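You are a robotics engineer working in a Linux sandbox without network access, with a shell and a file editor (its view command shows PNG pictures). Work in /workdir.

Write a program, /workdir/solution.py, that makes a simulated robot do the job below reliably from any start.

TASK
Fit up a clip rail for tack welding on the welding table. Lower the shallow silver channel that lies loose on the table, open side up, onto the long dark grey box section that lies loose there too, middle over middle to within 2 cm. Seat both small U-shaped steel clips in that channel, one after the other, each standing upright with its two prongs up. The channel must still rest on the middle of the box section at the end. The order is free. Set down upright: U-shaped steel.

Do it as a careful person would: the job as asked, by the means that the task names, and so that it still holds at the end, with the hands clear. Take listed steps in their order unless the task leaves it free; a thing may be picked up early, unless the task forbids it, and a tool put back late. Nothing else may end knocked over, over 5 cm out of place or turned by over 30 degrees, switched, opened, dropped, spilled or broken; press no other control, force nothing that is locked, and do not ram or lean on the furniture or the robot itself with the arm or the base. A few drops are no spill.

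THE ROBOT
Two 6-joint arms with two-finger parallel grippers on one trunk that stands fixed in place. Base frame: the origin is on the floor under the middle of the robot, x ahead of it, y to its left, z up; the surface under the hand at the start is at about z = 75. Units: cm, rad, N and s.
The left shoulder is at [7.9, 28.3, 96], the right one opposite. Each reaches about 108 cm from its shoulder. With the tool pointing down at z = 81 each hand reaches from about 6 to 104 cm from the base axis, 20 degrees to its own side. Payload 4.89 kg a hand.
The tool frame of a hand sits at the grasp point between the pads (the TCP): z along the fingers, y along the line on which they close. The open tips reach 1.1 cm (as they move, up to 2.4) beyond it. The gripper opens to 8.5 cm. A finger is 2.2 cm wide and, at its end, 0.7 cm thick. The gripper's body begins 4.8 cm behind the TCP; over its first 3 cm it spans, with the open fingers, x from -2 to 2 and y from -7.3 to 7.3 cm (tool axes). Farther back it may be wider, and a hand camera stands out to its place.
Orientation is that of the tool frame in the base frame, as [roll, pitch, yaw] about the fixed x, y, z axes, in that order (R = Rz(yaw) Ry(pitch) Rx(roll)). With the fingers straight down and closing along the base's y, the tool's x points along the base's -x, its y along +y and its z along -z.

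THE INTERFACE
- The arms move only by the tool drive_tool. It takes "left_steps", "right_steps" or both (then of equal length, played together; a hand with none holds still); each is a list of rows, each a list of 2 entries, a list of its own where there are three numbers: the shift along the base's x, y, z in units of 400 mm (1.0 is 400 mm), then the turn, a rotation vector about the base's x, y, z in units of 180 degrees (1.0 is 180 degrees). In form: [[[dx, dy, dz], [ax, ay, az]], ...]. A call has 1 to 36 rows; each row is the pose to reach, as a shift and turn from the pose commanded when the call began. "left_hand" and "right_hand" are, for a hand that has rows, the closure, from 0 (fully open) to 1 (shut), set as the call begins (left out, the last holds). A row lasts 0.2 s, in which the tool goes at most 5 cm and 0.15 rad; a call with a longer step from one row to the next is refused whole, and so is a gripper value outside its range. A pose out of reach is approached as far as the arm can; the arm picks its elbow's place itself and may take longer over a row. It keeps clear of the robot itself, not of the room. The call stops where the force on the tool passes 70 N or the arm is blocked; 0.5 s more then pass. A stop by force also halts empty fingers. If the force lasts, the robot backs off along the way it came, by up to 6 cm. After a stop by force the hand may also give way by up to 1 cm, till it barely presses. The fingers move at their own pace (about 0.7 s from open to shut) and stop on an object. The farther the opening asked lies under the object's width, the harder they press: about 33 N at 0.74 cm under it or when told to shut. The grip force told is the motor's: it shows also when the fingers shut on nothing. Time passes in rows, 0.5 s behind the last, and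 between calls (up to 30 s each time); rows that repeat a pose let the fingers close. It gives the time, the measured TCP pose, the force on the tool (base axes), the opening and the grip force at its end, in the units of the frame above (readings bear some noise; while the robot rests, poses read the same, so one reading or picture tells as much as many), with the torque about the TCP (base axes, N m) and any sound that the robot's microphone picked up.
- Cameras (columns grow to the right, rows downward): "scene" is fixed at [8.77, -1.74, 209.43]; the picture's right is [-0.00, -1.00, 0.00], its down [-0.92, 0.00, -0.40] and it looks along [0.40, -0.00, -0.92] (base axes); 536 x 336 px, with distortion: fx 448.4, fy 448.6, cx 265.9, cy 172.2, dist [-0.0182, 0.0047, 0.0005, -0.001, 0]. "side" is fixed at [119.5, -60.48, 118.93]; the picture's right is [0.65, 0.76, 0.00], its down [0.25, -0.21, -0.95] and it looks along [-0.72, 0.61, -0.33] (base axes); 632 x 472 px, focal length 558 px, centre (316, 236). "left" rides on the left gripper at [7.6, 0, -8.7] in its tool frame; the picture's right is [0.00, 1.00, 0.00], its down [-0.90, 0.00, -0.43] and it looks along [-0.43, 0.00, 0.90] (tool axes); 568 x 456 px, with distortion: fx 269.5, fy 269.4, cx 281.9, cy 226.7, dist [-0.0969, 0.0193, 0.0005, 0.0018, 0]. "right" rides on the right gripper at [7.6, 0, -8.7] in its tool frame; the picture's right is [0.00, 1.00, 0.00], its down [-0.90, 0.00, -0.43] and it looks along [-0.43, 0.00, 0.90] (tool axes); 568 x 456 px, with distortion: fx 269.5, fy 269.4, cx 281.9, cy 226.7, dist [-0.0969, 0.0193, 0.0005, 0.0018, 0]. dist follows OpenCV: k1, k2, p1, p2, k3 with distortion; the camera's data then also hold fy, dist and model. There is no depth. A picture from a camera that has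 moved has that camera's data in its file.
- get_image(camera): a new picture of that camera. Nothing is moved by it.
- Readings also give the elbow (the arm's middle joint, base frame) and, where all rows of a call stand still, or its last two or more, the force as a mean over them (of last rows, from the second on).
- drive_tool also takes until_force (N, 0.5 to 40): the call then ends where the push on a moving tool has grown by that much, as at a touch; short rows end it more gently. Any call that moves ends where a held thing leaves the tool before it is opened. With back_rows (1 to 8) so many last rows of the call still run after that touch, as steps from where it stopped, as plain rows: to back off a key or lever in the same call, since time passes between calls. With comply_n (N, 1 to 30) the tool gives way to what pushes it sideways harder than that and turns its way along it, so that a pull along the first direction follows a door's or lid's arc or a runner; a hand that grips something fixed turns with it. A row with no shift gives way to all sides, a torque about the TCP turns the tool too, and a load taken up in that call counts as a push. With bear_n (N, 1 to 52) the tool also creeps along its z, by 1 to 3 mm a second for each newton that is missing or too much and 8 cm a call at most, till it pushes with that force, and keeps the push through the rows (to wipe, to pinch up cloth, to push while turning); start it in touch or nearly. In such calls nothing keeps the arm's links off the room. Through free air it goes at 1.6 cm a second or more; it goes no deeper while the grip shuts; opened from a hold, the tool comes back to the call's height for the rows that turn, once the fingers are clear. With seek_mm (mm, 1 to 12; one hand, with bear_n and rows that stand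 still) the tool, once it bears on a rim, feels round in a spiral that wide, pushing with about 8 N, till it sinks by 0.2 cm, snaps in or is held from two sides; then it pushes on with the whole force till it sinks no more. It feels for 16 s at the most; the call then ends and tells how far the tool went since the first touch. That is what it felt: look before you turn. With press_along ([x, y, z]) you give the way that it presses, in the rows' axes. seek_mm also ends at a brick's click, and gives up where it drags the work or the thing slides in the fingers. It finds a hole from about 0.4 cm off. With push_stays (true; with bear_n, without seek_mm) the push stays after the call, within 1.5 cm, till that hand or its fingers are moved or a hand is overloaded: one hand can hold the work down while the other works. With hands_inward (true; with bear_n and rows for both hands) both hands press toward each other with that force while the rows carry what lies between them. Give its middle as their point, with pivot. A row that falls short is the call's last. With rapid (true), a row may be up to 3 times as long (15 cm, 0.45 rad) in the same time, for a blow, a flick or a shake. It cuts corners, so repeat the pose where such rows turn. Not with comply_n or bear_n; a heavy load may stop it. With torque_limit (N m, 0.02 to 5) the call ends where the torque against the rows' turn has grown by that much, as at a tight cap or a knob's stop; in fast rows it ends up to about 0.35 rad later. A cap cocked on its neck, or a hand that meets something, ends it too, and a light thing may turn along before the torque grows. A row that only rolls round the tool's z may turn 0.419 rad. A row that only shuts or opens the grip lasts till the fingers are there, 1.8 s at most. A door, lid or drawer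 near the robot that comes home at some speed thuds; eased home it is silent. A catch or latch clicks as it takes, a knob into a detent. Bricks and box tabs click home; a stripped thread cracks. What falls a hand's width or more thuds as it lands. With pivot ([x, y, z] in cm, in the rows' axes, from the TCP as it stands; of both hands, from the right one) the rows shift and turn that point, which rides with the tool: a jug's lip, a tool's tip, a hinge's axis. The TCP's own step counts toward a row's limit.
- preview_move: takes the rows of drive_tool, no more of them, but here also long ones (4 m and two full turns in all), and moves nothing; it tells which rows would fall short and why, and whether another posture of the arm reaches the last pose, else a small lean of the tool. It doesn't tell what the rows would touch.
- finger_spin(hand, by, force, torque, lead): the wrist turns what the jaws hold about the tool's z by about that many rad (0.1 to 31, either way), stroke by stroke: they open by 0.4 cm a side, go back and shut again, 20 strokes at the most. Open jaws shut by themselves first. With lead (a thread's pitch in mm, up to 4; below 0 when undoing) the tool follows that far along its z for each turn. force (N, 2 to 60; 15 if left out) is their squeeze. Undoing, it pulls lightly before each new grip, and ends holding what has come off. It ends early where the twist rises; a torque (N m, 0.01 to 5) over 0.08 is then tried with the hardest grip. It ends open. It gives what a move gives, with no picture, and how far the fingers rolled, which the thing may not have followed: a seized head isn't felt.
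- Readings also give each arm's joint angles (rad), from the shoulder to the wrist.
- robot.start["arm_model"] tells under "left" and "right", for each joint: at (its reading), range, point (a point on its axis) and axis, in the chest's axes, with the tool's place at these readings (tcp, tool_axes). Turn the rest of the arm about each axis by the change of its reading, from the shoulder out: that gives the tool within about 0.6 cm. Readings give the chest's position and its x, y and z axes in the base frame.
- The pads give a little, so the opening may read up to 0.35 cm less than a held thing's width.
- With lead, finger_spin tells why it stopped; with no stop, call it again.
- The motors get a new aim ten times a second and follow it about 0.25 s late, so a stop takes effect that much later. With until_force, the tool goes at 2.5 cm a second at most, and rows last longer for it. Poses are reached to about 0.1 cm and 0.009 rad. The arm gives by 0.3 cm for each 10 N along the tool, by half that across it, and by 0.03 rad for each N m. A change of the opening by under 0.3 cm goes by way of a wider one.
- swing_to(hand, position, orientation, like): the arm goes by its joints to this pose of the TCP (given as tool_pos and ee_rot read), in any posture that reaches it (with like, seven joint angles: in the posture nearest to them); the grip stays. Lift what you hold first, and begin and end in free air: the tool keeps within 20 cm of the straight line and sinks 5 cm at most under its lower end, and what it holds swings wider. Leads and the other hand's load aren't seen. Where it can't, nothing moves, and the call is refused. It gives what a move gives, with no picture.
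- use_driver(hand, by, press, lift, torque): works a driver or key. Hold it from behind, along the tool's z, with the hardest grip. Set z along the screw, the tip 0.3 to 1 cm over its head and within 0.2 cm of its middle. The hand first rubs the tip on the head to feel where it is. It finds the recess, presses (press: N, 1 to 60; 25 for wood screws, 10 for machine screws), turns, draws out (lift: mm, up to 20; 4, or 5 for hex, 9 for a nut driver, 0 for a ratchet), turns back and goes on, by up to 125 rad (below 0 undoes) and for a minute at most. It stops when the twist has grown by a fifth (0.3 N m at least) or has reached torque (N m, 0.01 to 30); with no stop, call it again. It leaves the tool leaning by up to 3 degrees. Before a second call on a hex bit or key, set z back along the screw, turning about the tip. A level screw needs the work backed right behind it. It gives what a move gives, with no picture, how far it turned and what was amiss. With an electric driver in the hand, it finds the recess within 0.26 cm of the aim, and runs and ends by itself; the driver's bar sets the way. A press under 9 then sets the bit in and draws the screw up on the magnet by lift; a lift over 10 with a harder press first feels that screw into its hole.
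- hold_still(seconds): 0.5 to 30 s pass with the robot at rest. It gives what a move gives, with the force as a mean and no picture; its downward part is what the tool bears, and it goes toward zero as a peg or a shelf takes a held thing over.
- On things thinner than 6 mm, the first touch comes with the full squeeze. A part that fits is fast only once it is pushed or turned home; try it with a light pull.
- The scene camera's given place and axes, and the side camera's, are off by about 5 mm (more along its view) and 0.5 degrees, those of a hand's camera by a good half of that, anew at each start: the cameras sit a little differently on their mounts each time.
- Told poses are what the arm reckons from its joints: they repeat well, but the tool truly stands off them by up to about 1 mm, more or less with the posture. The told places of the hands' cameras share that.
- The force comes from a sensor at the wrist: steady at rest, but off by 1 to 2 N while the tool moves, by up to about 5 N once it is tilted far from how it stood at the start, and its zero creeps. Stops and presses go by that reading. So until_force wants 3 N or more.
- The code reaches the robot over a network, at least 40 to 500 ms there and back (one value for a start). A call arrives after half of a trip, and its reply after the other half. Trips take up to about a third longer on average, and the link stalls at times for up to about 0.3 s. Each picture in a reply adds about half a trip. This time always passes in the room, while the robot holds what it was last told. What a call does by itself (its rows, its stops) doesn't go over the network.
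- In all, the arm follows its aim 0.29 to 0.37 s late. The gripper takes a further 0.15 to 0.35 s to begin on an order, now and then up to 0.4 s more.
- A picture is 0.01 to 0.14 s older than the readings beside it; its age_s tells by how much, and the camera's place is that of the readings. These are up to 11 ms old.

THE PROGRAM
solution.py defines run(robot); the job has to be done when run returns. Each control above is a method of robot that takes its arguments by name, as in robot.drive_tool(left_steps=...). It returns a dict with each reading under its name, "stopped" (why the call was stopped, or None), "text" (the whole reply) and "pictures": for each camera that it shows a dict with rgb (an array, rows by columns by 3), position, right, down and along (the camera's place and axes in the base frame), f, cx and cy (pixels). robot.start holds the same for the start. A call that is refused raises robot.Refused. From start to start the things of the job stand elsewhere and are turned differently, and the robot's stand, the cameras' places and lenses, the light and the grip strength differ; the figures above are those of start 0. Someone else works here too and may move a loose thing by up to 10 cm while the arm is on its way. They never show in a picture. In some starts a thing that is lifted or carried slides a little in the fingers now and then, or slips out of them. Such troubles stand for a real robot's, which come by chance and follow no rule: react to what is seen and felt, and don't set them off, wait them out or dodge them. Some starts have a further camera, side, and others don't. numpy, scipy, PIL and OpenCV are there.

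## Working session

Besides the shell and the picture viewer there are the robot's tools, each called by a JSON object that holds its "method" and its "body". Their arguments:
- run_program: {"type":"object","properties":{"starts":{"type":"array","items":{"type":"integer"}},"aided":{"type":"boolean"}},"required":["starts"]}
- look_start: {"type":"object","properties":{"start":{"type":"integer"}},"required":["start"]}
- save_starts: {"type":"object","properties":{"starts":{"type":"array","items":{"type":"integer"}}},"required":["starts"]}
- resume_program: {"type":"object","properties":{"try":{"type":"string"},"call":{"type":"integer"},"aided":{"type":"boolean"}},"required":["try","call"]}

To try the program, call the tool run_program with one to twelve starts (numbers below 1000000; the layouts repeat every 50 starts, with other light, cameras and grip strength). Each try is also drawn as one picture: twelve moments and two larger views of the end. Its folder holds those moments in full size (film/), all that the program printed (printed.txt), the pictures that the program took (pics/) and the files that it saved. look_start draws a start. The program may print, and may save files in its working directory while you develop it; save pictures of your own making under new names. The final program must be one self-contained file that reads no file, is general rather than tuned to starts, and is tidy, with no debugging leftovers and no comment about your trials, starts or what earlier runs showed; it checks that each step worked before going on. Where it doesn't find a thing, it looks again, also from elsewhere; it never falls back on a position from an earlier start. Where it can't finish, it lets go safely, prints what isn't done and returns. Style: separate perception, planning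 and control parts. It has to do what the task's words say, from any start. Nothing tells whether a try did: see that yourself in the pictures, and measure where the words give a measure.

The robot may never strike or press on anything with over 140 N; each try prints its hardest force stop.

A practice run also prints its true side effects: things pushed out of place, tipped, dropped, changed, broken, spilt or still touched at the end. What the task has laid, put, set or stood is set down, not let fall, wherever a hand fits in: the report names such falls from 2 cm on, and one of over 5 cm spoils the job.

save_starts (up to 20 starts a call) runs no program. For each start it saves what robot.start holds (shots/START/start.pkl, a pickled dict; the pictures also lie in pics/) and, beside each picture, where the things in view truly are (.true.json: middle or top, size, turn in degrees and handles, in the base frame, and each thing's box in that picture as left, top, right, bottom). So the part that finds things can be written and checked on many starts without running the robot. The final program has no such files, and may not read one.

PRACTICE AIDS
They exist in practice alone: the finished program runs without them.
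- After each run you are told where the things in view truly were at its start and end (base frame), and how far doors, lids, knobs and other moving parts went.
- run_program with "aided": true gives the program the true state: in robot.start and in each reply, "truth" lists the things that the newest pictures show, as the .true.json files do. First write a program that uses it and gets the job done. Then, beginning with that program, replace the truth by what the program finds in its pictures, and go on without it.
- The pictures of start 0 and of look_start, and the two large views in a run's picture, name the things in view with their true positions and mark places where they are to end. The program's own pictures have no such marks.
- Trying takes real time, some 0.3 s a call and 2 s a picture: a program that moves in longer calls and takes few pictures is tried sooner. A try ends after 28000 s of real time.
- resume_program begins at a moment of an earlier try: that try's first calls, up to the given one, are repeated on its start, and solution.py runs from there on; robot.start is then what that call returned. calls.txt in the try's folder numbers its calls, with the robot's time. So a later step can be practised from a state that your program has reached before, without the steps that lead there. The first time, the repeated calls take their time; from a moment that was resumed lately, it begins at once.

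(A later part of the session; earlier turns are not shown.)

```bash
cd /workdir && ls && cat src/b_scene.py && cat /tmp/bash_jobs.1000/5f04b314c171/stdout | tail -30
```

```text
cal.pkl
cal1.py
cal2.py
cal3.py
cal4.py
chdrops.py
collect.py
ctl0.py
dev.py
devwrap.py
drops.py
lg.py
mk.sh
mont.py
mounts.pkl
pics
reach.py
reg.py
rp.py
runs
shots
solution.py
src
st.py
start0
sub.py
t_clutter.py
t_cov.py
t_hand.py
t_hand2.py
t_held.py
t_neg.py
t_neg2.py
t_show.py
t_slide.py
t_survey.py
t_track.py
truth.py
tv.py
v

TABLE_LOW, TABLE_HIGH = np.array([28.0, -60.0]), np.array([122.0, 60.0])
CELL = 0.5
CLUTTER_HEIGHT = 4.0
STRAY = 12.0
UPS = (Z, X, -X, Y, -Y, -Z)
YAW_STEP = {BOX: 2 * DEG, CHANNEL: 2.5 * DEG, CLIP: 11.25 * DEG}
LOOK_ALIKE_TURNS = {BOX: (), CHANNEL: (np.pi,), CLIP: (np.pi / 2, np.pi, -np.pi / 2)}
GOOD_SCORE, SURE_SCORE = 0.25, 0.31


def nearest_up(body):
    """The own axis of a body that points most nearly upward."""
    return max(UPS, key=lambda axis: body.pose[2, :3] @ axis)


def toppled_rotations(shape):
    """The ways in which a part may come to lie after a fall."""
    if shape is CLIP:
        attitudes = [turn(swing(up, Z)) for up in sphere_points(15 * DEG, 170 * DEG) if up @ (1e-3, 1, 0) > 0]
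        return [r for attitude in attitudes + [turn(X * np.pi)] for r in headings(attitude, 15 * DEG, 2 * np.pi)]
    angles = [(0, roll) for roll in range(30, 360, 30)] + list(itertools.product(range(-21, 22, 3), (-15, 0, 15)))
    attitudes = [turn(Y * pitch * DEG) @ turn(X * roll * DEG) for pitch, roll in angles]
    return [r for attitude in attitudes for r in headings(attitude, 3 * DEG)] if shape is CHANNEL else []


def cells(points):
    """Indices of points in the maps of the table."""
    index = (np.clip(points[..., :2], TABLE_LOW, TABLE_HIGH - CELL) - TABLE_LOW) / CELL
    return tuple(np.rint(index).astype(np.int32).T)


def widened(plan, margin):
    span = 2 * int(round(margin / CELL)) + 1
    return cv2.dilate(plan, cv2.getStructuringElement(cv2.MORPH_ELLIPSE, (span, span)))


def footprint(body):
    plan = np.zeros(np.rint((TABLE_HIGH - TABLE_LOW) / CELL).astype(int), np.uint8)
    return cv2.fillConvexPoly(plan, cv2.convexHull(np.column_stack(cells(body.corners)[::-1])), 1)


def find_clutter(views, parts):
    """Map of where the views show other things than bare table and the parts."""
    ticks = [np.arange(a, b, CELL) for a, b in zip(TABLE_LOW, TABLE_HIGH)]
    grid = np.stack(np.meshgrid(*ticks, TABLE_Z + 1, indexing="ij"), -1)[:, :, 0]
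    busy = seen = 0.01
    for view in views:
        view = functools.reduce(View.behind, parts, view)
        index = view.index(view.pixels(grid))
        density = 19 * cv2.blur((view.strength > 0.75) * view.clear.astype(np.float32), (19, 19))
        busy = busy + (view.clear * np.minimum(density, 1)).ravel()[index]
        seen = seen + view.clear.ravel()[index]
    clutter = (busy > 0.6 * seen).astype(np.uint8)
    for part in parts:
        clutter &= 1 - widened(footprint(part), 2.0)
    _, labels, stats, _ = cv2.connectedComponentsWithStats(clutter)
    return clutter * (stats[:, cv2.CC_STAT_AREA] * CELL ** 2 > 35)[labels]


@dataclass(eq=False)
class Part(Body):
    """A piece of the job where it was last seen or left; found tells whether that still holds."""

    name: str = ""
    found: bool = False
    has_fallen: bool = False


class Scene:
    """What is known of the table: the four parts and the clutter around them."""

    def __init__(self):
        self.box, self.channel = Part(BOX, None, "box section"), Part(CHANNEL, None, "channel")
        self.clips = [Part(CLIP, None, "clip"), Part(CLIP, None, "clip")]
        self.parts = [self.box, self.channel, *self.clips]
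        self.clutter = None

    def others(self, *parts):
        return [part for part in self.parts if part.found and part not in parts]

    def load(self, part):
        """A part and those that ride on it."""
        later = self.parts[self.parts.index(part) + 1:] if part.shape is not CLIP else []
        return [part] + [other for other in later if other.found and other.foot > part.foot + 0.15
                         and part.gap(other) < 0.5]

    def relief(self, ignored, margin):
        """Map of the heights of what stands on the table, widened by a margin."""
        relief = np.float32(TABLE_Z) + np.float32(CLUTTER_HEIGHT) * self.clutter
        for part in self.parts:
            if part.pose is not None and part not in ignored:
                plan = footprint(part) if part.found else widened(footprint(part), STRAY)
                relief = np.maximum(relief, np.float32(part.top) * plan)
        return widened(relief, margin)

    def channel_is_centred(self):
        if not (self.box.found and self.channel.found):
            return False
        pose = inverse(self.box.pose) @ self.channel.pose
        return (abs(pose[0, 3]) < 1.2 and abs(pose[1, 3]) < 0.8 and abs(pose[1, 0]) < 5 * DEG
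                and self.channel.tilt < 5 * DEG and abs(self.channel.foot - self.box.top) < 0.5)

    def is_seated(self, clip):
        if not (clip.found and self.channel.found):
            return False
        x, y, _ = apply(inverse(self.channel.pose), clip.centre)
        return (abs(x) < (CHANNEL.size[0] - CLIP.size[1]) / 2 and abs(y) < 1.2 and clip.tilt < 8 * DEG
                and abs(clip.foot - self.channel.foot - CHANNEL_WALL) < 0.5)

    def survey(self, views):
        """Find the parts upright on the table, in views that cover all of it."""
        for part in self.parts:
            search = Search(self, part, views, TABLE_LOW, TABLE_HIGH, TABLE_Z, TABLE_Z + part.shape.size[2])
            search.on_level(np.eye(3), TABLE_Z, 30 if part.shape is CLIP else 8)
            search.conclude()
        self.clutter = find_clutter(views, self.others())

    def confirm(self, part, views):
        """Find a part where it is expected, or shifted on the same level."""
        radius = STRAY + part.shape.size.max() / 2
        search = Search(self, part, views, part.centre[:2] - radius, part.centre[:2] + radius, part.foot, part.top)
        search.as_expected()
        search.on_level(part.pose[:3, :3], part.foot, 8)
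        return search.conclude()

    def examine(self, part, views, place):
        """Find a part around a place, however it lies, in close views; tells whether they leave no doubt."""
        radius = STRAY + 4 + part.shape.size.max() / 2
        search = Search(self, part, views, place[:2] - radius, place[:2] + radius, TABLE_Z, TABLE_Z + 10.5)
        if part.pose is not None:
            search.as_expected()
        search.in_space(headings(np.eye(3), YAW_STEP[part.shape]), 0.0 if part.shape is BOX else 6.0)
        if not search.is_as_expected():
            search.in_space(toppled_rotations(part.shape), 6.0 if part.shape is CLIP else 0.5)
        return search.conclude() and part.lies_flat and (search.best is search.expected or search.best.score > SURE_SCORE)


class Search:
    """The rival explanations of where one part lies within a block of space."""

    def __init__(self, scene, part, views, low, high, bottom, top):
        self.scene, self.part, self.others = scene, part, scene.others(part)
        flush = [other for other in self.others if CLIP not in (part.shape, other.shape)
                 and part.pose is not None and part.gap(other) < 0.3]
        self.views = [view.without([other for other in self.others if other not in flush]) for view in views]
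        self.volume = EdgeVolume(self.views, (*low, bottom), (*high, top))
        self.expected, self.matches = None, []

    @property
    def best(self):
        good = [match for match in self.matches if match.score > GOOD_SCORE or match is self.expected]
        return max(good, key=self._rank, default=None)

    def as_expected(self):
        self.expected = track(self.part, self.views, self.others)
        if self.expected.score > CHANCE_SCORE:
            self.matches.append(self.expected)

    def on_level(self, attitude, level, count):
        shape = self.part.shape
        rotations = headings(attitude, YAW_STEP[shape], np.pi if attitude[2, 2] > 0.999 else 2 * np.pi)
        self._consider(self.volume.search(shape, rotations, (level, level), count), self._fit_on_level)

    def in_space(self, rotations, rise):
        shape = self.part.shape
        self._consider(self.volume.search(shape, rotations, (TABLE_Z, TABLE_Z + rise), 16), self._settle)
        leaders = sorted(self.matches, key=self._rank)[-3:]
        self._consider([Body(shape, match.pose @ frame(rotation=turn(X * angle)))
                        for match in leaders for angle in LOOK_ALIKE_TURNS[shape]], self._settle)

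    def is_as_expected(self):
        best = self.best
        return best is not None and best is self.expected and best.score > SURE_SCORE and best.tilt < DEG

    def conclude(self):
        """Take the best explanation as the part's pose, if it is good enough."""
        best, part = self.best, self.part
        part.found = best is not None
        if part.found:
            poses = (best.pose, best.pose @ frame(rotation=turn(Z * np.pi)))
            part.pose = best.pose if part.pose is None else min(poses, key=lambda p: np.linalg.norm(p - part.pose))
        return part.found

    def _rank(self, match):
        """A match's merit, weighted by how likely its pose was beforehand."""
        merit = match.merit * (1.0 if match.lies_flat else 0.75)
        return 1.2 * merit + 5 * match.shape.size[0] if match is self.expected else merit

    def _consider(self, bodies, refine):
        """Refine rough poses, the best of them also after a lengthwise slide."""
        matches = sorted(filter(self._is_at_rest, map(refine, bodies)), key=self._rank)
        slid = [refine(slide(match, self.views, self.others)) for match in matches[-3:]]
        self.matches += matches + list(filter(self._is_at_rest, slid))

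    def _is_at_rest(self, body):
        """Whether a body is borne by the table or another part, and sinks into neither."""
        gap = min((body.gap(other) for other in self.others), default=np.inf)
        on_table = body.lies_flat and abs(body.foot - TABLE_Z) < 0.1
        return gap > -0.7 and body.foot > TABLE_Z - 0.6 and (on_table or gap < 0.6)

    def _fit_on_level(self, body):
        return fit(body, self.views, ON_LEVEL, self.others)

    def _settle(self, body):
        """Fit a body flat on the nearest support, unless a leaning pose explains the edges clearly better."""
        if body.shape is BOX:
            return self._fit_on_level(body)
        free = fit(body, self.views, ANY_WAY, self.others)
        levels = [other.centre[2] + top for other in self.others if free.gap(other) < 1.0
                  for top in other.shape.slabs[:, 1, 2]]
        flat = min((free.laid(nearest_up(free), level) for level in [TABLE_Z] + levels), key=free.mismatch)
        flat = fit(flat, self.views, ON_LEVEL, self.others, reach=0.4)
        mismatch = flat.mismatch(free)
        as_good = self._is_at_rest(flat) and (mismatch < 0.4 or mismatch < 1.6 and flat.score > 0.85 * free.score)
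        return free if self._is_at_rest(free) and not as_good else flat
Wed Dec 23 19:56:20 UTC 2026
23:    else: getattr(sc,c['name'])(sc.parts[c['part']],V,*(c['rest'] if c['name']=='examine' else ()))
confirm box 2 30 [0.22 0.25 0.26 0.26 0.26 0.26] [0.26 0.33] | wrong exp [0.09 0.31]
confirm chan 1 138 [0.41 0.46 0.46 0.47 0.47 0.47] [0.49 0.57] | wrong exp [0.02 0.05 0.18 0.24 0.32]
confirm chan 2 49 [0.41 0.43 0.49 0.5  0.5  0.5 ] [0.5  0.54] | wrong exp []
confirm clip 1 208 [0.26 0.26 0.28 0.3  0.3  0.33] [0.39 0.45] | wrong exp [0.02 0.44 0.46]
examine box 3 103 [0.28 0.3  0.3  0.3  0.3  0.3 ] [0.33 0.44] | wrong exp [0.36 0.4 ]
examine box 4 1 [0.25] [0.25 0.25] | wrong exp []
examine chan 1 1 [0.58] [0.58 0.58] | wrong exp []
examine chan 2 4 [0.47 0.52 0.53 0.54] [0.48 0.52] | wrong exp [0.07 0.15 0.21]
examine chan 3 130 [0.42 0.47 0.48 0.48 0.49 0.49] [0.51 0.54] | wrong exp [0.12 0.12 0.13 0.13 0.16 0.24 0.25 0.28]
examine chan 4 1 [0.49] [0.49 0.49] | wrong exp [0.06]
examine clip 3 147 [0.31 0.31 0.31 0.31 0.31 0.32] [0.34 0.39] | wrong exp [0.06 0.06 0.07 0.07 0.08 0.1  0.1  0.16]
examine clip 4 7 [0.38 0.38 0.4  0.43 0.43 0.45] [0.38 0.43] | wrong exp []
survey box 4 36 [0.32 0.32 0.38 0.39 0.4  0.42] [0.4  0.49] | wrong exp []
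survey chan 4 34 [0.47 0.48 0.48 0.49 0.5  0.5 ] [0.49 0.56] | wrong exp []
survey clip 4 68 [0.3  0.3  0.3  0.31 0.31 0.32] [0.33 0.38] | wrong exp []
```

```bash
cd /workdir && cat src/a_geometry.py src/b_perception.py
```

```text
"""Fit up a clip rail: the channel goes onto the box section, two clips go into the channel.

Parts: geometry, perception (edge models fitted to hand camera pictures), planning (reach,
grasps, viewpoints), control (guarded motions) and the job that ties them together.
Lengths are in cm, angles in rad, poses are 4 x 4 matrices in the base frame.
"""
import copy
import functools
import itertools
from dataclasses import dataclass

import cv2
import numpy as np
from scipy.spatial.transform import Rotation

# ---------------------------------------------------------------------------------------------
# Geometry
# ---------------------------------------------------------------------------------------------

TABLE_Z = 75.0
HANDS = ("left", "right")
SIDE = {"left": 1.0, "right": -1.0}
OTHER = {"left": "right", "right": "left"}
X, Y, Z = np.eye(3)
DEG = np.pi / 180
TOOL_DOWN = np.diag([-1.0, 1.0, -1.0])


def unit(vector):
    return vector / np.linalg.norm(vector)


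def wrap(angle, period=2 * np.pi):
    return (angle + period / 2) % period - period / 2


def turn(rotvec):
    return Rotation.from_rotvec(rotvec).as_matrix()


def rotvec_of(rotation):
    return Rotation.from_matrix(rotation).as_rotvec()


def frame(position=(0, 0, 0), rotation=np.eye(3)):
    pose = np.eye(4)
    pose[:3, :3], pose[:3, 3] = rotation, position
    return pose


def inverse(pose):
    return frame(-pose[:3, :3].T @ pose[:3, 3], pose[:3, :3].T)


def apply(pose, points):
    return points @ pose[:3, :3].T + pose[:3, 3]


def shifted(pose, shift):
    return frame(pose[:3, 3] + shift, pose[:3, :3])


def turn_about(point, rotvec):
    rotation = turn(rotvec)
    return frame(point - rotation @ point, rotation)


def heading(vector):
    return np.arctan2(vector[1], vector[0])


def swing(a, b):
    """Rotation vector of the shortest turn from one unit vector to another."""
    axis = np.cross(a, b)
    sine = np.linalg.norm(axis)
    return axis * np.arctan2(sine, a @ b) / max(sine, 1e-9)


class Shape:
    """A rigid body made of axis-aligned slabs, with sample points along its edges."""

    def __init__(self, slabs, edges=None, spacing=0.5):
        self.slabs = np.sort(np.array(slabs, float), axis=1)
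        self.size = self.slabs[:, 1].max(0) - self.slabs[:, 0].min(0)
        self.edges = np.array(self._slab_edges() if edges is None else edges, float)
        self.corners = np.unique(self.edges.reshape(-1, 3), axis=0)
        points, steps = [], []
        for a, b in self.edges:
            count = int(round(np.linalg.norm(b - a) / spacing))
            points += [a + (b - a) * (i + 0.5) / count for i in range(count)]
            steps += [(b - a) / max(count, 1)] * count
        self.points, self.steps = np.array(points), np.array(steps)
        self.outline = np.vstack([self.points, self.corners])

    def _slab_edges(self):
        edges = []
        for slab in self.slabs:
            corners = np.array(list(itertools.product(*slab.T)))
            edges += [(a, b) for a, b in itertools.combinations(corners, 2) if (a != b).sum() == 1]
        return edges

    def distance(self, points):
        """Signed distance of points (own frame) from the body."""
        beyond = np.maximum(self.slabs[:, 0] - points[:, None], points[:, None] - self.slabs[:, 1])
        outside = np.linalg.norm(np.maximum(beyond, 0), axis=2)
        return (outside + np.minimum(beyond.max(2), 0)).min(1)

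    def hides(self, eye, points, grow=-0.02):
        """Which points (own frame) the body hides from the eye."""
        ray = (points - eye)[:, None] + 1e-9
        low = (self.slabs[:, 0] - grow - eye) / ray
        high = (self.slabs[:, 1] + grow - eye) / ray
        enter, leave = np.minimum(low, high).max(2), np.maximum(low, high).min(2)
        return ((enter < leave) & (enter < 1) & (enter > 0)).any(1)


def extruded(length, outlines, plates, spacing):
    """A profile in the y-z plane, drawn out along x."""
    half, edges = length / 2, []
    for outline in outlines:
        for a, b in zip(outline, outline[1:] + outline[:1]):
            edges += [((-half, *a), (half, *a))] + [((x, *a), (x, *b)) for x in (-half, half)]
    return Shape([((-half, *a), (half, *b)) for a, b in plates], edges, spacing)


def u_section(length, width, height, wall, spacing):
    y, z = width / 2, height / 2
    half = [(y, -z), (y, z), (y - wall, z), (y - wall, wall - z)]
    outline = half + [(-a, b) for a, b in reversed(half)]
    plates = [((-y, -z), (y, wall - z)), ((-y, -z), (wall - y, z)), ((y - wall, -z), (y, z))]
    return extruded(length, [outline], plates, spacing)


def square_section(length, width, spacing):
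    y = width / 2
    return extruded(length, [[(y, -y), (y, y), (-y, y), (-y, -y)]], [((-y, -y), (y, y))], spacing)


CHANNEL_WALL, CLIP_WALL = 0.3, 0.2
BOX = square_section(30.0, 4.0, 0.5)
CHANNEL = u_section(24.0, 4.0, 1.6, CHANNEL_WALL, 0.5)
CLIP = u_section(1.8, 4.4, 4.2, CLIP_WALL, 0.42)

MAX_OPENING = 8.5
PAD_HALF_WIDTH, PAD_THICKNESS, PAD_LENGTH = 1.1, 0.75, 3.75


def tip_reach(opening):
    """How far the finger tips stand beyond the TCP."""
    return float(np.interp(opening, [2.0, 4.0, 5.5, 7.0, 8.5], [2.42, 2.27, 2.0, 1.65, 1.1]))


@functools.lru_cache(maxsize=None)
def gripper_shape(opening):
    """Fingers, links, body, camera and wrist in the tool frame."""
    y, tip = opening / 2, tip_reach(opening)
    root = tip - PAD_LENGTH
    slabs = [((-2.0, -3.8, -8.0), (2.0, 3.8, -5.3)), ((-3.8, -4.3, -16.0), (3.8, 4.3, -7.0)),
             ((3.8, -2.3, -13.0), (10.0, 2.3, -7.5)), ((-5.0, -5.0, -30.0), (5.0, 5.0, -16.0))]
    for s in (-1, 1):
        slabs += [((-PAD_HALF_WIDTH, s * y, root), (PAD_HALF_WIDTH, s * (y + PAD_THICKNESS), tip)),
                  ((-0.8, s * y, root), (0.8, s * (y + 1.3), tip - 1.5)),
                  ((-1.4, s * y, -5.0), (1.4, s * (y + 3.1), root)),
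                  ((-2.0, s * min(y, 2.0), -10.0), (2.0, s * max(y + 3.1, 6.0), root - 1.3))]
    return Shape(slabs, spacing=1.0)


@dataclass(eq=False)
class Body:
    """A shape at a pose."""

    shape: Shape
    pose: np.ndarray

    @property
    def centre(self):
        return self.pose[:3, 3]

    @property
    def corners(self):
        return apply(self.pose, self.shape.corners)

    @property
    def outline(self):
        return apply(self.pose, self.shape.outline)

    @property
    def foot(self):
        return self.corners[:, 2].min()

    @property
    def top(self):
        return self.corners[:, 2].max()

    @property
    def tilt(self):
        return np.arccos(np.clip(self.pose[2, 2], -1, 1))

    @property
    def lies_flat(self):
        return abs(self.pose[2, :3]).max() > np.cos(DEG)

    def gap(self, other):
        """Free distance to another body; negative where they overlap."""
        return min(b.shape.distance(apply(inverse(b.pose), a.outline)).min()
                   for a, b in ((self, other), (other, self)))

    def mismatch(self, other):
        """How far the corners of two placings of one shape lie from each other at most."""
        return np.linalg.norm(self.corners[:, None] - other.corners, axis=2).min(1).max()

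    def laid(self, up, level):
        """This body turned so that its own axis up points upward, with its foot at a level."""
        rotation = turn(swing(self.pose[:3, :3] @ up, Z)) @ self.pose[:3, :3]
        return Body(self.shape, frame((*self.centre[:2], level + abs(up) @ self.shape.size / 2), rotation))


# ---------------------------------------------------------------------------------------------
# Perception
# ---------------------------------------------------------------------------------------------

ANGLE_BINS = 16
CHANCE_SCORE = 0.15
NUDGES = np.array([step for step in itertools.product(range(-3, 4), repeat=2) if np.hypot(*step) < 3.3])
ON_LEVEL = np.array([1, 1, 0, 0, 0, 0.3])
SHIFT_ONLY = np.array([1, 1, 1, 0, 0, 0])
ANY_WAY = np.array([1, 1, 1, 0.3, 0.3, 0.3])


def sphere_points(step, limit):
    """Unit vectors about a step apart, up to the limit's angle from the z axis."""
    vectors = []
    for polar in np.arange(0, limit + 1e-6, step):
        count = 4 * int(np.ceil(np.pi / 2 * np.sin(polar) / step - 1e-6)) or 1
        vectors += [turn(Z * 2 * np.pi * i / count) @ turn(Y * polar) @ Z for i in range(count)]
    return np.array(vectors)


EDGE_DIRECTIONS = np.array([d for d in sphere_points(11.25 * DEG, np.pi / 2) if d @ (1e-4, 1e-2, 1) > 0])


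def find_edges(rgb):
    """Thin edges of a picture: strength (0 to 1) and direction for each pixel."""
    log = np.log(rgb.astype(np.float32) + 25)
    red, green, blue = cv2.split(log)
    xx = yy = xy = 0
    for channel, sigma, floor in (((red + green + blue) / 3, 0.8, 0.004),
                                  (red - (green + blue) / 2, 1.3, 0.002)):
        smooth = cv2.GaussianBlur(channel, (0, 0), sigma)
        gx, gy = cv2.Scharr(smooth, -1, 1, 0) / 32, cv2.Scharr(smooth, -1, 0, 1) / 32
        grain = np.hypot(floor, np.median(np.hypot(gx, gy)))
        gx, gy = gx / grain, gy / grain
        xx, yy, xy = xx + gx * gx, yy + gy * gy, xy + gx * gy
    normal = 0.5 * np.arctan2(2 * xy, xx - yy)
    slope = np.sqrt(np.hypot(2 * xy, xx - yy))
    rows, columns = np.indices(slope.shape, np.float32)
    dx, dy = np.cos(normal), np.sin(normal)

    def beside(step):
        return cv2.remap(slope, columns + step * dx, rows + step * dy, cv2.INTER_LINEAR)

    crest = (slope >= beside(0.9)) & (slope >= beside(-0.9))
    sharp = np.maximum(slope - np.minimum(beside(2.5), beside(-2.5)), 0)
    return crest * sharp ** 2 / (sharp ** 2 + 2.0 ** 2), normal + np.pi / 2


def angle_bin(dx, dy):
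    return np.rint(np.arctan2(dy, dx) * (ANGLE_BINS / np.pi)).astype(np.int32) % ANGLE_BINS


class View:
    """One hand camera picture, freed of distortion, with its camera pose and its edges."""

    def __init__(self, picture):
        axes = np.column_stack([picture[k] for k in ("right", "down", "along")])
        self.camera = frame(picture["position"], axes)
        self.f = picture["f"]
        lens = np.array([[self.f, 0, picture["cx"]], [0, picture.get("fy", self.f), picture["cy"]], Z])
        height, width = picture["rgb"].shape[:2]
        border = width // 16
        self.centre = np.array([picture["cx"], picture["cy"]]) + border
        ideal = np.array([[self.f, 0, self.centre[0]], [0, self.f, self.centre[1]], Z])
        u, v = cv2.initUndistortRectifyMap(lens, np.array(picture.get("dist", np.zeros(5)), float), None,
                                           ideal, (width + 2 * border, height + border), cv2.CV_32FC1)
        self.rgb = cv2.remap(np.asarray(picture["rgb"], np.uint8), u, v, cv2.INTER_CUBIC,
                             borderMode=cv2.BORDER_REFLECT)
        self.clear = ((u > 1) & (u < width - 2) & (v > 1) & (v < height - 2)).astype(np.uint8)
        self.clear[[0, -1]] = self.clear[:, [0, -1]] = 0
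        self.strength, self.angle = find_edges(self.rgb)
        self._fields = {}

    def pixels(self, points):
        local = apply(inverse(self.camera), points)
        return self.f * local[..., :2] / np.maximum(local[..., 2:], 0.5) + self.centre

    def scale(self, point):
        """Pixels per cm at a point."""
        return self.f / max(apply(inverse(self.camera), point)[2], 8.0)

    def index(self, pixels):
        """Flat index of each pixel; outside the picture, of one on its rim."""
        height, width = self.clear.shape
        column = np.clip(pixels[..., 0] + 0.5, 0, width - 1).astype(np.int32)
        row = np.clip(pixels[..., 1] + 0.5, 0, height - 1).astype(np.int32)
        return row * width + column

    def behind(self, body):
        """This view without the pixels that a body in the foreground takes up."""
        view = copy.copy(self)
        view.clear, view._fields = self.clear.copy(), {}
        for slab in body.shape.slabs:
            corners = apply(body.pose, np.array(list(itertools.product(*slab.T))))
            if apply(inverse(self.camera), corners)[:, 2].max() > 4:
                hull = cv2.convexHull(np.rint(self.pixels(corners)).astype(np.int32))
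                cv2.fillConvexPoly(view.clear, hull, 0)
                cv2.polylines(view.clear, [hull], True, 0, 4)
        return view

    def without(self, bodies):
        """This view without the edges that the given bodies account for."""
        view = copy.copy(self)
        view.strength, view._fields = self.strength.copy(), {}
        along, across = np.meshgrid(np.linspace(-0.6, 0.6, 19), np.arange(-2.5, 2.6, 0.7))
        for body in bodies:
            points, tangents, lengths = self.edges_of(body, bodies)
            spots = (self.pixels(points) + along.reshape(-1, 1, 1) * tangents * lengths[:, None]
                     + across.reshape(-1, 1, 1) * tangents[:, ::-1] * (-1, 1))
            index = self.index(spots)
            off = wrap(self.angle.ravel()[index] - np.arctan2(tangents[:, 1], tangents[:, 0]), np.pi)
            view.strength.ravel()[index[abs(off) < 15 * DEG]] = 0
        return view

    def edges_of(self, body, others=()):
        """A body's visible edge points, with their directions and lengths in the picture."""
        points = apply(body.pose, body.shape.points)
        pixels = self.pixels(points)
        shown = self.clear.ravel()[self.index(pixels)] > 0
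        for other in {body, *others}:
            into = inverse(other.pose)
            shown[shown] = ~other.shape.hides(apply(into, self.camera[:3, 3]), apply(into, points[shown]))
        points = points[shown]
        steps = self.pixels(points + body.shape.steps[shown] @ body.pose[:3, :3].T) - pixels[shown]
        lengths = np.linalg.norm(steps, axis=1) + 1e-6
        return points, steps / lengths[:, None], lengths

    def evidence(self, index, bins, blur=1):
        """How clearly an edge of the given direction lies within about blur pixels."""
        blur = 2.0 ** np.clip(np.rint(np.log2(blur)), 0, 3)
        if blur not in self._fields:
            strength = self.strength * self.clear
            edge = strength > 0.02
            layers = np.zeros(strength.shape + (ANGLE_BINS,), np.float32)
            off = wrap(self.angle[edge][:, None] - np.arange(ANGLE_BINS) * np.pi / ANGLE_BINS, np.pi)
            layers[edge] = strength[edge][:, None] * np.exp(-0.5 * (off / (14 * DEG)) ** 2)
            near = np.minimum(cv2.GaussianBlur(layers, (0, 0), blur) * np.float32(2.5 * blur), 1)
            span = int(24 + 6 * blur)
            self._fields[blur] = np.rint(127 * (near - cv2.blur(near, (span, span)))).astype(np.int8).ravel()
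        return self._fields[blur][index * ANGLE_BINS + bins] * np.float32(1 / 127)


@dataclass(eq=False)
class Match(Body):
    """A body as fitted to pictures that show length pixels of its edges.

    The score tells how exactly these lie on edges of the pictures, which ranks rival poses.
    The coverage tells how many have such an edge close by, which tells a part from a look-alike.
    """

    length: float = 0.0
    score: float = 0.0
    coverage: float = 0.0

    @property
    def merit(self):
        return (self.score - CHANCE_SCORE) * self.length


def rate(body, views, others=()):
    length, exact, close = 40.0, 0.0, 0.0
    for view in views:
        points, tangents, lengths = view.edges_of(body, others)
        pixels, bins = view.pixels(points) + NUDGES[:, None], angle_bin(*tangents.T)
        supports = view.evidence(view.index(pixels), bins) @ lengths
        beside = pixels[supports.argmax()] + np.arange(-2, 3)[:, None, None] * tangents[:, ::-1] * (-1, 1)
        length += lengths.sum()
        exact += supports.max()
        close += view.evidence(view.index(beside), bins).max(0) @ lengths
    return Match(body.shape, body.pose, length, exact / length, close / (length + 90 * min(len(views), 3)))


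def fit(body, views, freedom, others=(), reach=0.6, axes=np.eye(3)):
    """Pull a body onto the edges within reach (cm) of its own.

    freedom holds the likely shifts along and turns about the given axes; zero locks one.
    """
    basis = np.kron(np.eye(2), axes) * freedom
    moved = np.zeros(6)
    for share in (1.0, 0.8, 0.6, 0.45, 0.3, 0.2):
        normal, pull = np.eye(6), -moved
        for view in views:
            points, tangents, lengths = view.edges_of(body, others)
            if len(points) < 4:
                continue
            span = max(2.5, share * reach * view.scale(body.centre))
            scan = np.linspace(-span, span, 2 * int(2 * span) + 1)
            pixels, across = view.pixels(points), tangents[:, ::-1] * (-1, 1)
            profile = view.evidence(view.index(pixels + scan[:, None, None] * across), angle_bin(*tangents.T))
            profile = profile * (1 - 0.6 * (scan[:, None] / span) ** 2)
            weights = np.maximum(profile.max(0), 0) ** 2 * lengths / (4 * span)
            motions = basis.T[:, None, :3] + np.cross(basis.T[:, None, 3:], points - body.centre)
            slopes = ((view.pixels(points + 0.01 * motions) - pixels) * across).sum(2) * 100
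            normal += (slopes * weights) @ slopes.T
            pull += (slopes * weights) @ scan[profile.argmax(0)]
        change = np.linalg.solve(normal, pull)
        moved, twist = moved + change, basis @ change
        body = Body(body.shape, shifted(turn_about(body.centre, twist[3:]) @ body.pose, twist[:3]))
    return rate(body, views, others)


def best_move(body, views, moves, others=(), slack=0.09):
    """The body after that one of the rigid moves which lays it best onto the edges."""
    support = -8 * np.sqrt(np.linalg.norm(moves[:, :3, :3] @ body.centre + moves[:, :3, 3] - body.centre, axis=1))
    for view in views:
        points, tangents, lengths = view.edges_of(body, others)
        index = view.index(view.pixels(points @ moves[:, :3, :3].transpose(0, 2, 1) + moves[:, None, :3, 3]))
        evidence = view.evidence(index, angle_bin(*tangents.T), slack * view.scale(body.centre))
        support = support + np.where(view.clear.ravel()[index], evidence, CHANCE_SCORE) @ lengths
    return Body(body.shape, moves[np.argmax(support)] @ body.pose)


def moves_about(point, shifts, rotvecs):
    turns = np.array([turn_about(point, rotvec) for rotvec in rotvecs])
    moves = np.tile(turns, (len(shifts), 1, 1))
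    moves[:, :3, 3] += np.repeat(shifts, len(turns), axis=0)
    return moves


def slide(body, views, others=()):
    """A body slid along its length to where its ends fit best."""
    shifts = np.outer(np.linspace(-0.3, 0.3, 97) * body.shape.size[0], body.pose[:3, 0])
    return best_move(body, views, moves_about(body.centre, shifts, [np.zeros(3)]), others)


def track(body, views, others=()):
    """Fit a resting body that is expected within about a centimetre of its pose, or farther lengthwise."""
    spans = body.shape.size * np.linalg.norm(body.pose[:2, :3], axis=0)
    along = unit(body.pose[:3, spans.argmax()] * (1, 1, 0))
    across, ticks = np.cross(Z, along), np.linspace(-0.7, 0.7, 15)
    shifts = [a * along + b * across for a in ticks[1::2] for b in ticks]
    moves = moves_about(body.centre, shifts, np.outer(ticks[1::2] * 1.6 / spans.max(), Z))
    near = fit(best_move(body, views, moves, others), views, ON_LEVEL, others, reach=0.2)
    slid = fit(slide(near, views, others), views, ON_LEVEL, others, reach=0.2)
    return slid if slid.merit > near.merit + 20 else near


def pad_edges(opening):
    """The edges of the finger pads that a hand camera sees, in the tool frame."""
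    y, tip, edges = opening / 2, tip_reach(opening) - 0.08, []
    root, x = tip - PAD_LENGTH, PAD_HALF_WIDTH
    for a, b in (((x, y + 0.13, root), (x, y + 0.13, tip - 0.2)), ((x, y + 0.75, root), (x, y + 0.75, tip - 0.2)),
                 ((-x, y + 0.05, root + 0.2), (-x, y + 0.05, tip - 0.3)), ((0.9, y, tip), (-0.9, y, tip)),
                 ((x, y + 0.15, root), (x, y + 0.7, root)), ((x, y + 0.15, tip - 0.1), (x, y + 0.7, tip - 0.1))):
        edges += [(a, b), (np.multiply(a, (1, -1, 1)), np.multiply(b, (1, -1, 1)))]
    return Shape([((0, 0, -9), (0, 0, -9))], edges, 0.1)


def mount_error(views_and_tools, opening):
    """How far (tool axes) a hand camera sits off its told place, judged by where it sees the pads."""
    views = []
    for view, tool in views_and_tools:
        views.append(copy.copy(view))
        views[-1].camera = inverse(tool) @ view.camera
    pads, axes = pad_edges(opening), views[0].camera[:3, :3]
    sideways, ahead = np.arange(-1.2, 1.21, 0.08), np.arange(-1.8, 1.81, 0.15)
    shifts = np.array(list(itertools.product(sideways, sideways, ahead))) @ axes.T
    support = 0
    for view in views:
        points, tangents, lengths = (a[::2] for a in view.edges_of(Body(pads, frame())))
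        support += view.evidence(view.index(view.pixels(points + shifts[:, None])), angle_bin(*tangents.T), 2) @ lengths
    fits = [fit(Body(pads, frame(shifts[i])), views, SHIFT_ONLY, reach=0.12) for i in np.argsort(-support)[:8]]
    best = max(fits, key=lambda match: match.score)
    return -best.centre if best.score > 0.3 else np.zeros(3)


class EdgeVolume:
    """The edges of several views, cast back into a block of space above the table."""

    STEP = 0.4

    def __init__(self, views, low, high):
        self.low = np.array(low, float)
        ticks = [np.arange(a, b + self.STEP, self.STEP, dtype=np.float32) for a, b in zip(low, high)]
        grid = np.stack(np.meshgrid(*ticks, indexing="ij"), -1).transpose(2, 0, 1, 3)
        self.size, grid = grid.shape[:3], grid.reshape(-1, 3)
        self.rays, self.total, self._support = [], np.full(len(grid), 3.0, np.float32), {}
        for view in views:
            pixels = view.pixels(grid)
            index = view.index(pixels)
            cells = np.flatnonzero(view.clear.ravel()[index]).astype(np.int32)
            if len(cells):
                weight = view.f / np.linalg.norm(grid[cells] - view.camera[:3, 3], axis=1).astype(np.float32)
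                plane = ((pixels[cells] - view.centre) / view.f).T.astype(np.float32, order="C")
                self.rays.append((view, cells, index[cells], plane, weight, 0.3 * np.percentile(weight, 75)))
                self.total[cells] += weight

    def support(self, direction):
        """Mean evidence, in each cell (z, x, y), of an edge that runs in this direction."""
        key = abs(EDGE_DIRECTIONS @ direction).argmax()
        if key not in self._support:
            sums = np.zeros(len(self.total), np.float32)
            for view, cells, index, (x, y), weight, blur in self.rays:
                d = (EDGE_DIRECTIONS[key] @ view.camera[:3, :3]).astype(np.float32)
                dx, dy = d[0] - x * d[2], d[1] - y * d[2]
                length = np.minimum(np.sqrt(dx * dx + dy * dy), 1)
                sums[cells] += weight * length * view.evidence(index, angle_bin(dx, dy), max(blur, 2))
            self._support[key] = (127 * sums / self.total).astype(np.int8).reshape(self.size)
        return self._support[key]

    def search(self, shape, rotations, feet, count):
        """The likeliest poses among the rotations, with the lowest point between the heights in feet."""
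        depth, rows, columns = self.size
        keep = thinned(shape)
        levels, peaks = int((feet[1] - feet[0]) / self.STEP) + 1, []
        for rotation in rotations:
            height = feet[0] - (shape.corners @ rotation[2]).min()
            offsets = np.rint((shape.points[keep] @ rotation.T + (height - self.low[2]) * Z) / self.STEP)
            supports = [self.support(axis) for axis in rotation.T]
            sums = np.zeros((levels, rows, columns), np.int16)
            for (i, j, k), axis in zip(offsets.astype(int).tolist(), abs(shape.steps[keep]).argmax(1)):
                block = supports[axis][k:k + levels, max(i, 0):max(rows + i, 0), max(j, 0):max(columns + j, 0)]
                a, b, c = block.shape
                sums[:a, max(-i, 0):max(-i, 0) + b, max(-j, 0):max(-j, 0) + c] += block
            plan = sums.max(0)
            tops = np.argwhere((plan == cv2.dilate(plan, np.ones((7, 7), np.uint8))) & (plan > 0))
            for i, j in tops[np.argsort(-plan[tuple(tops.T)])[:count // 2 + 1]]:
                place = np.array([*self.low[:2], height]) + self.STEP * np.array([i, j, sums[:, i, j].argmax()])
                peaks.append((plan[i, j], Body(shape, frame(place, rotation))))
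        bodies = []
        for _, body in sorted(peaks, key=lambda peak: -peak[0]):
            if all(body.mismatch(other) > 0.8 + shape.size[0] / 15 for other in bodies):
                bodies.append(body)
                if len(bodies) == count:
                    break
        return bodies


def thinned(shape):
    """Indices of a shape's edge points, less those that lie close to another of their direction."""
    keep, axes = [], abs(shape.steps).argmax(1)
    for i, point in enumerate(shape.points):
        room = np.where(np.arange(3) == axes[i], 0.3 + shape.size / 30, 0.35)
        if not any(axes[j] == axes[i] and (abs(shape.points[j] - point) < room).all() for j in keep):
            keep.append(i)
    return keep


def headings(attitude, step, period=np.pi):
    return [turn(Z * yaw) @ attitude for yaw in np.arange(0, period - 1e-6, step)]
```

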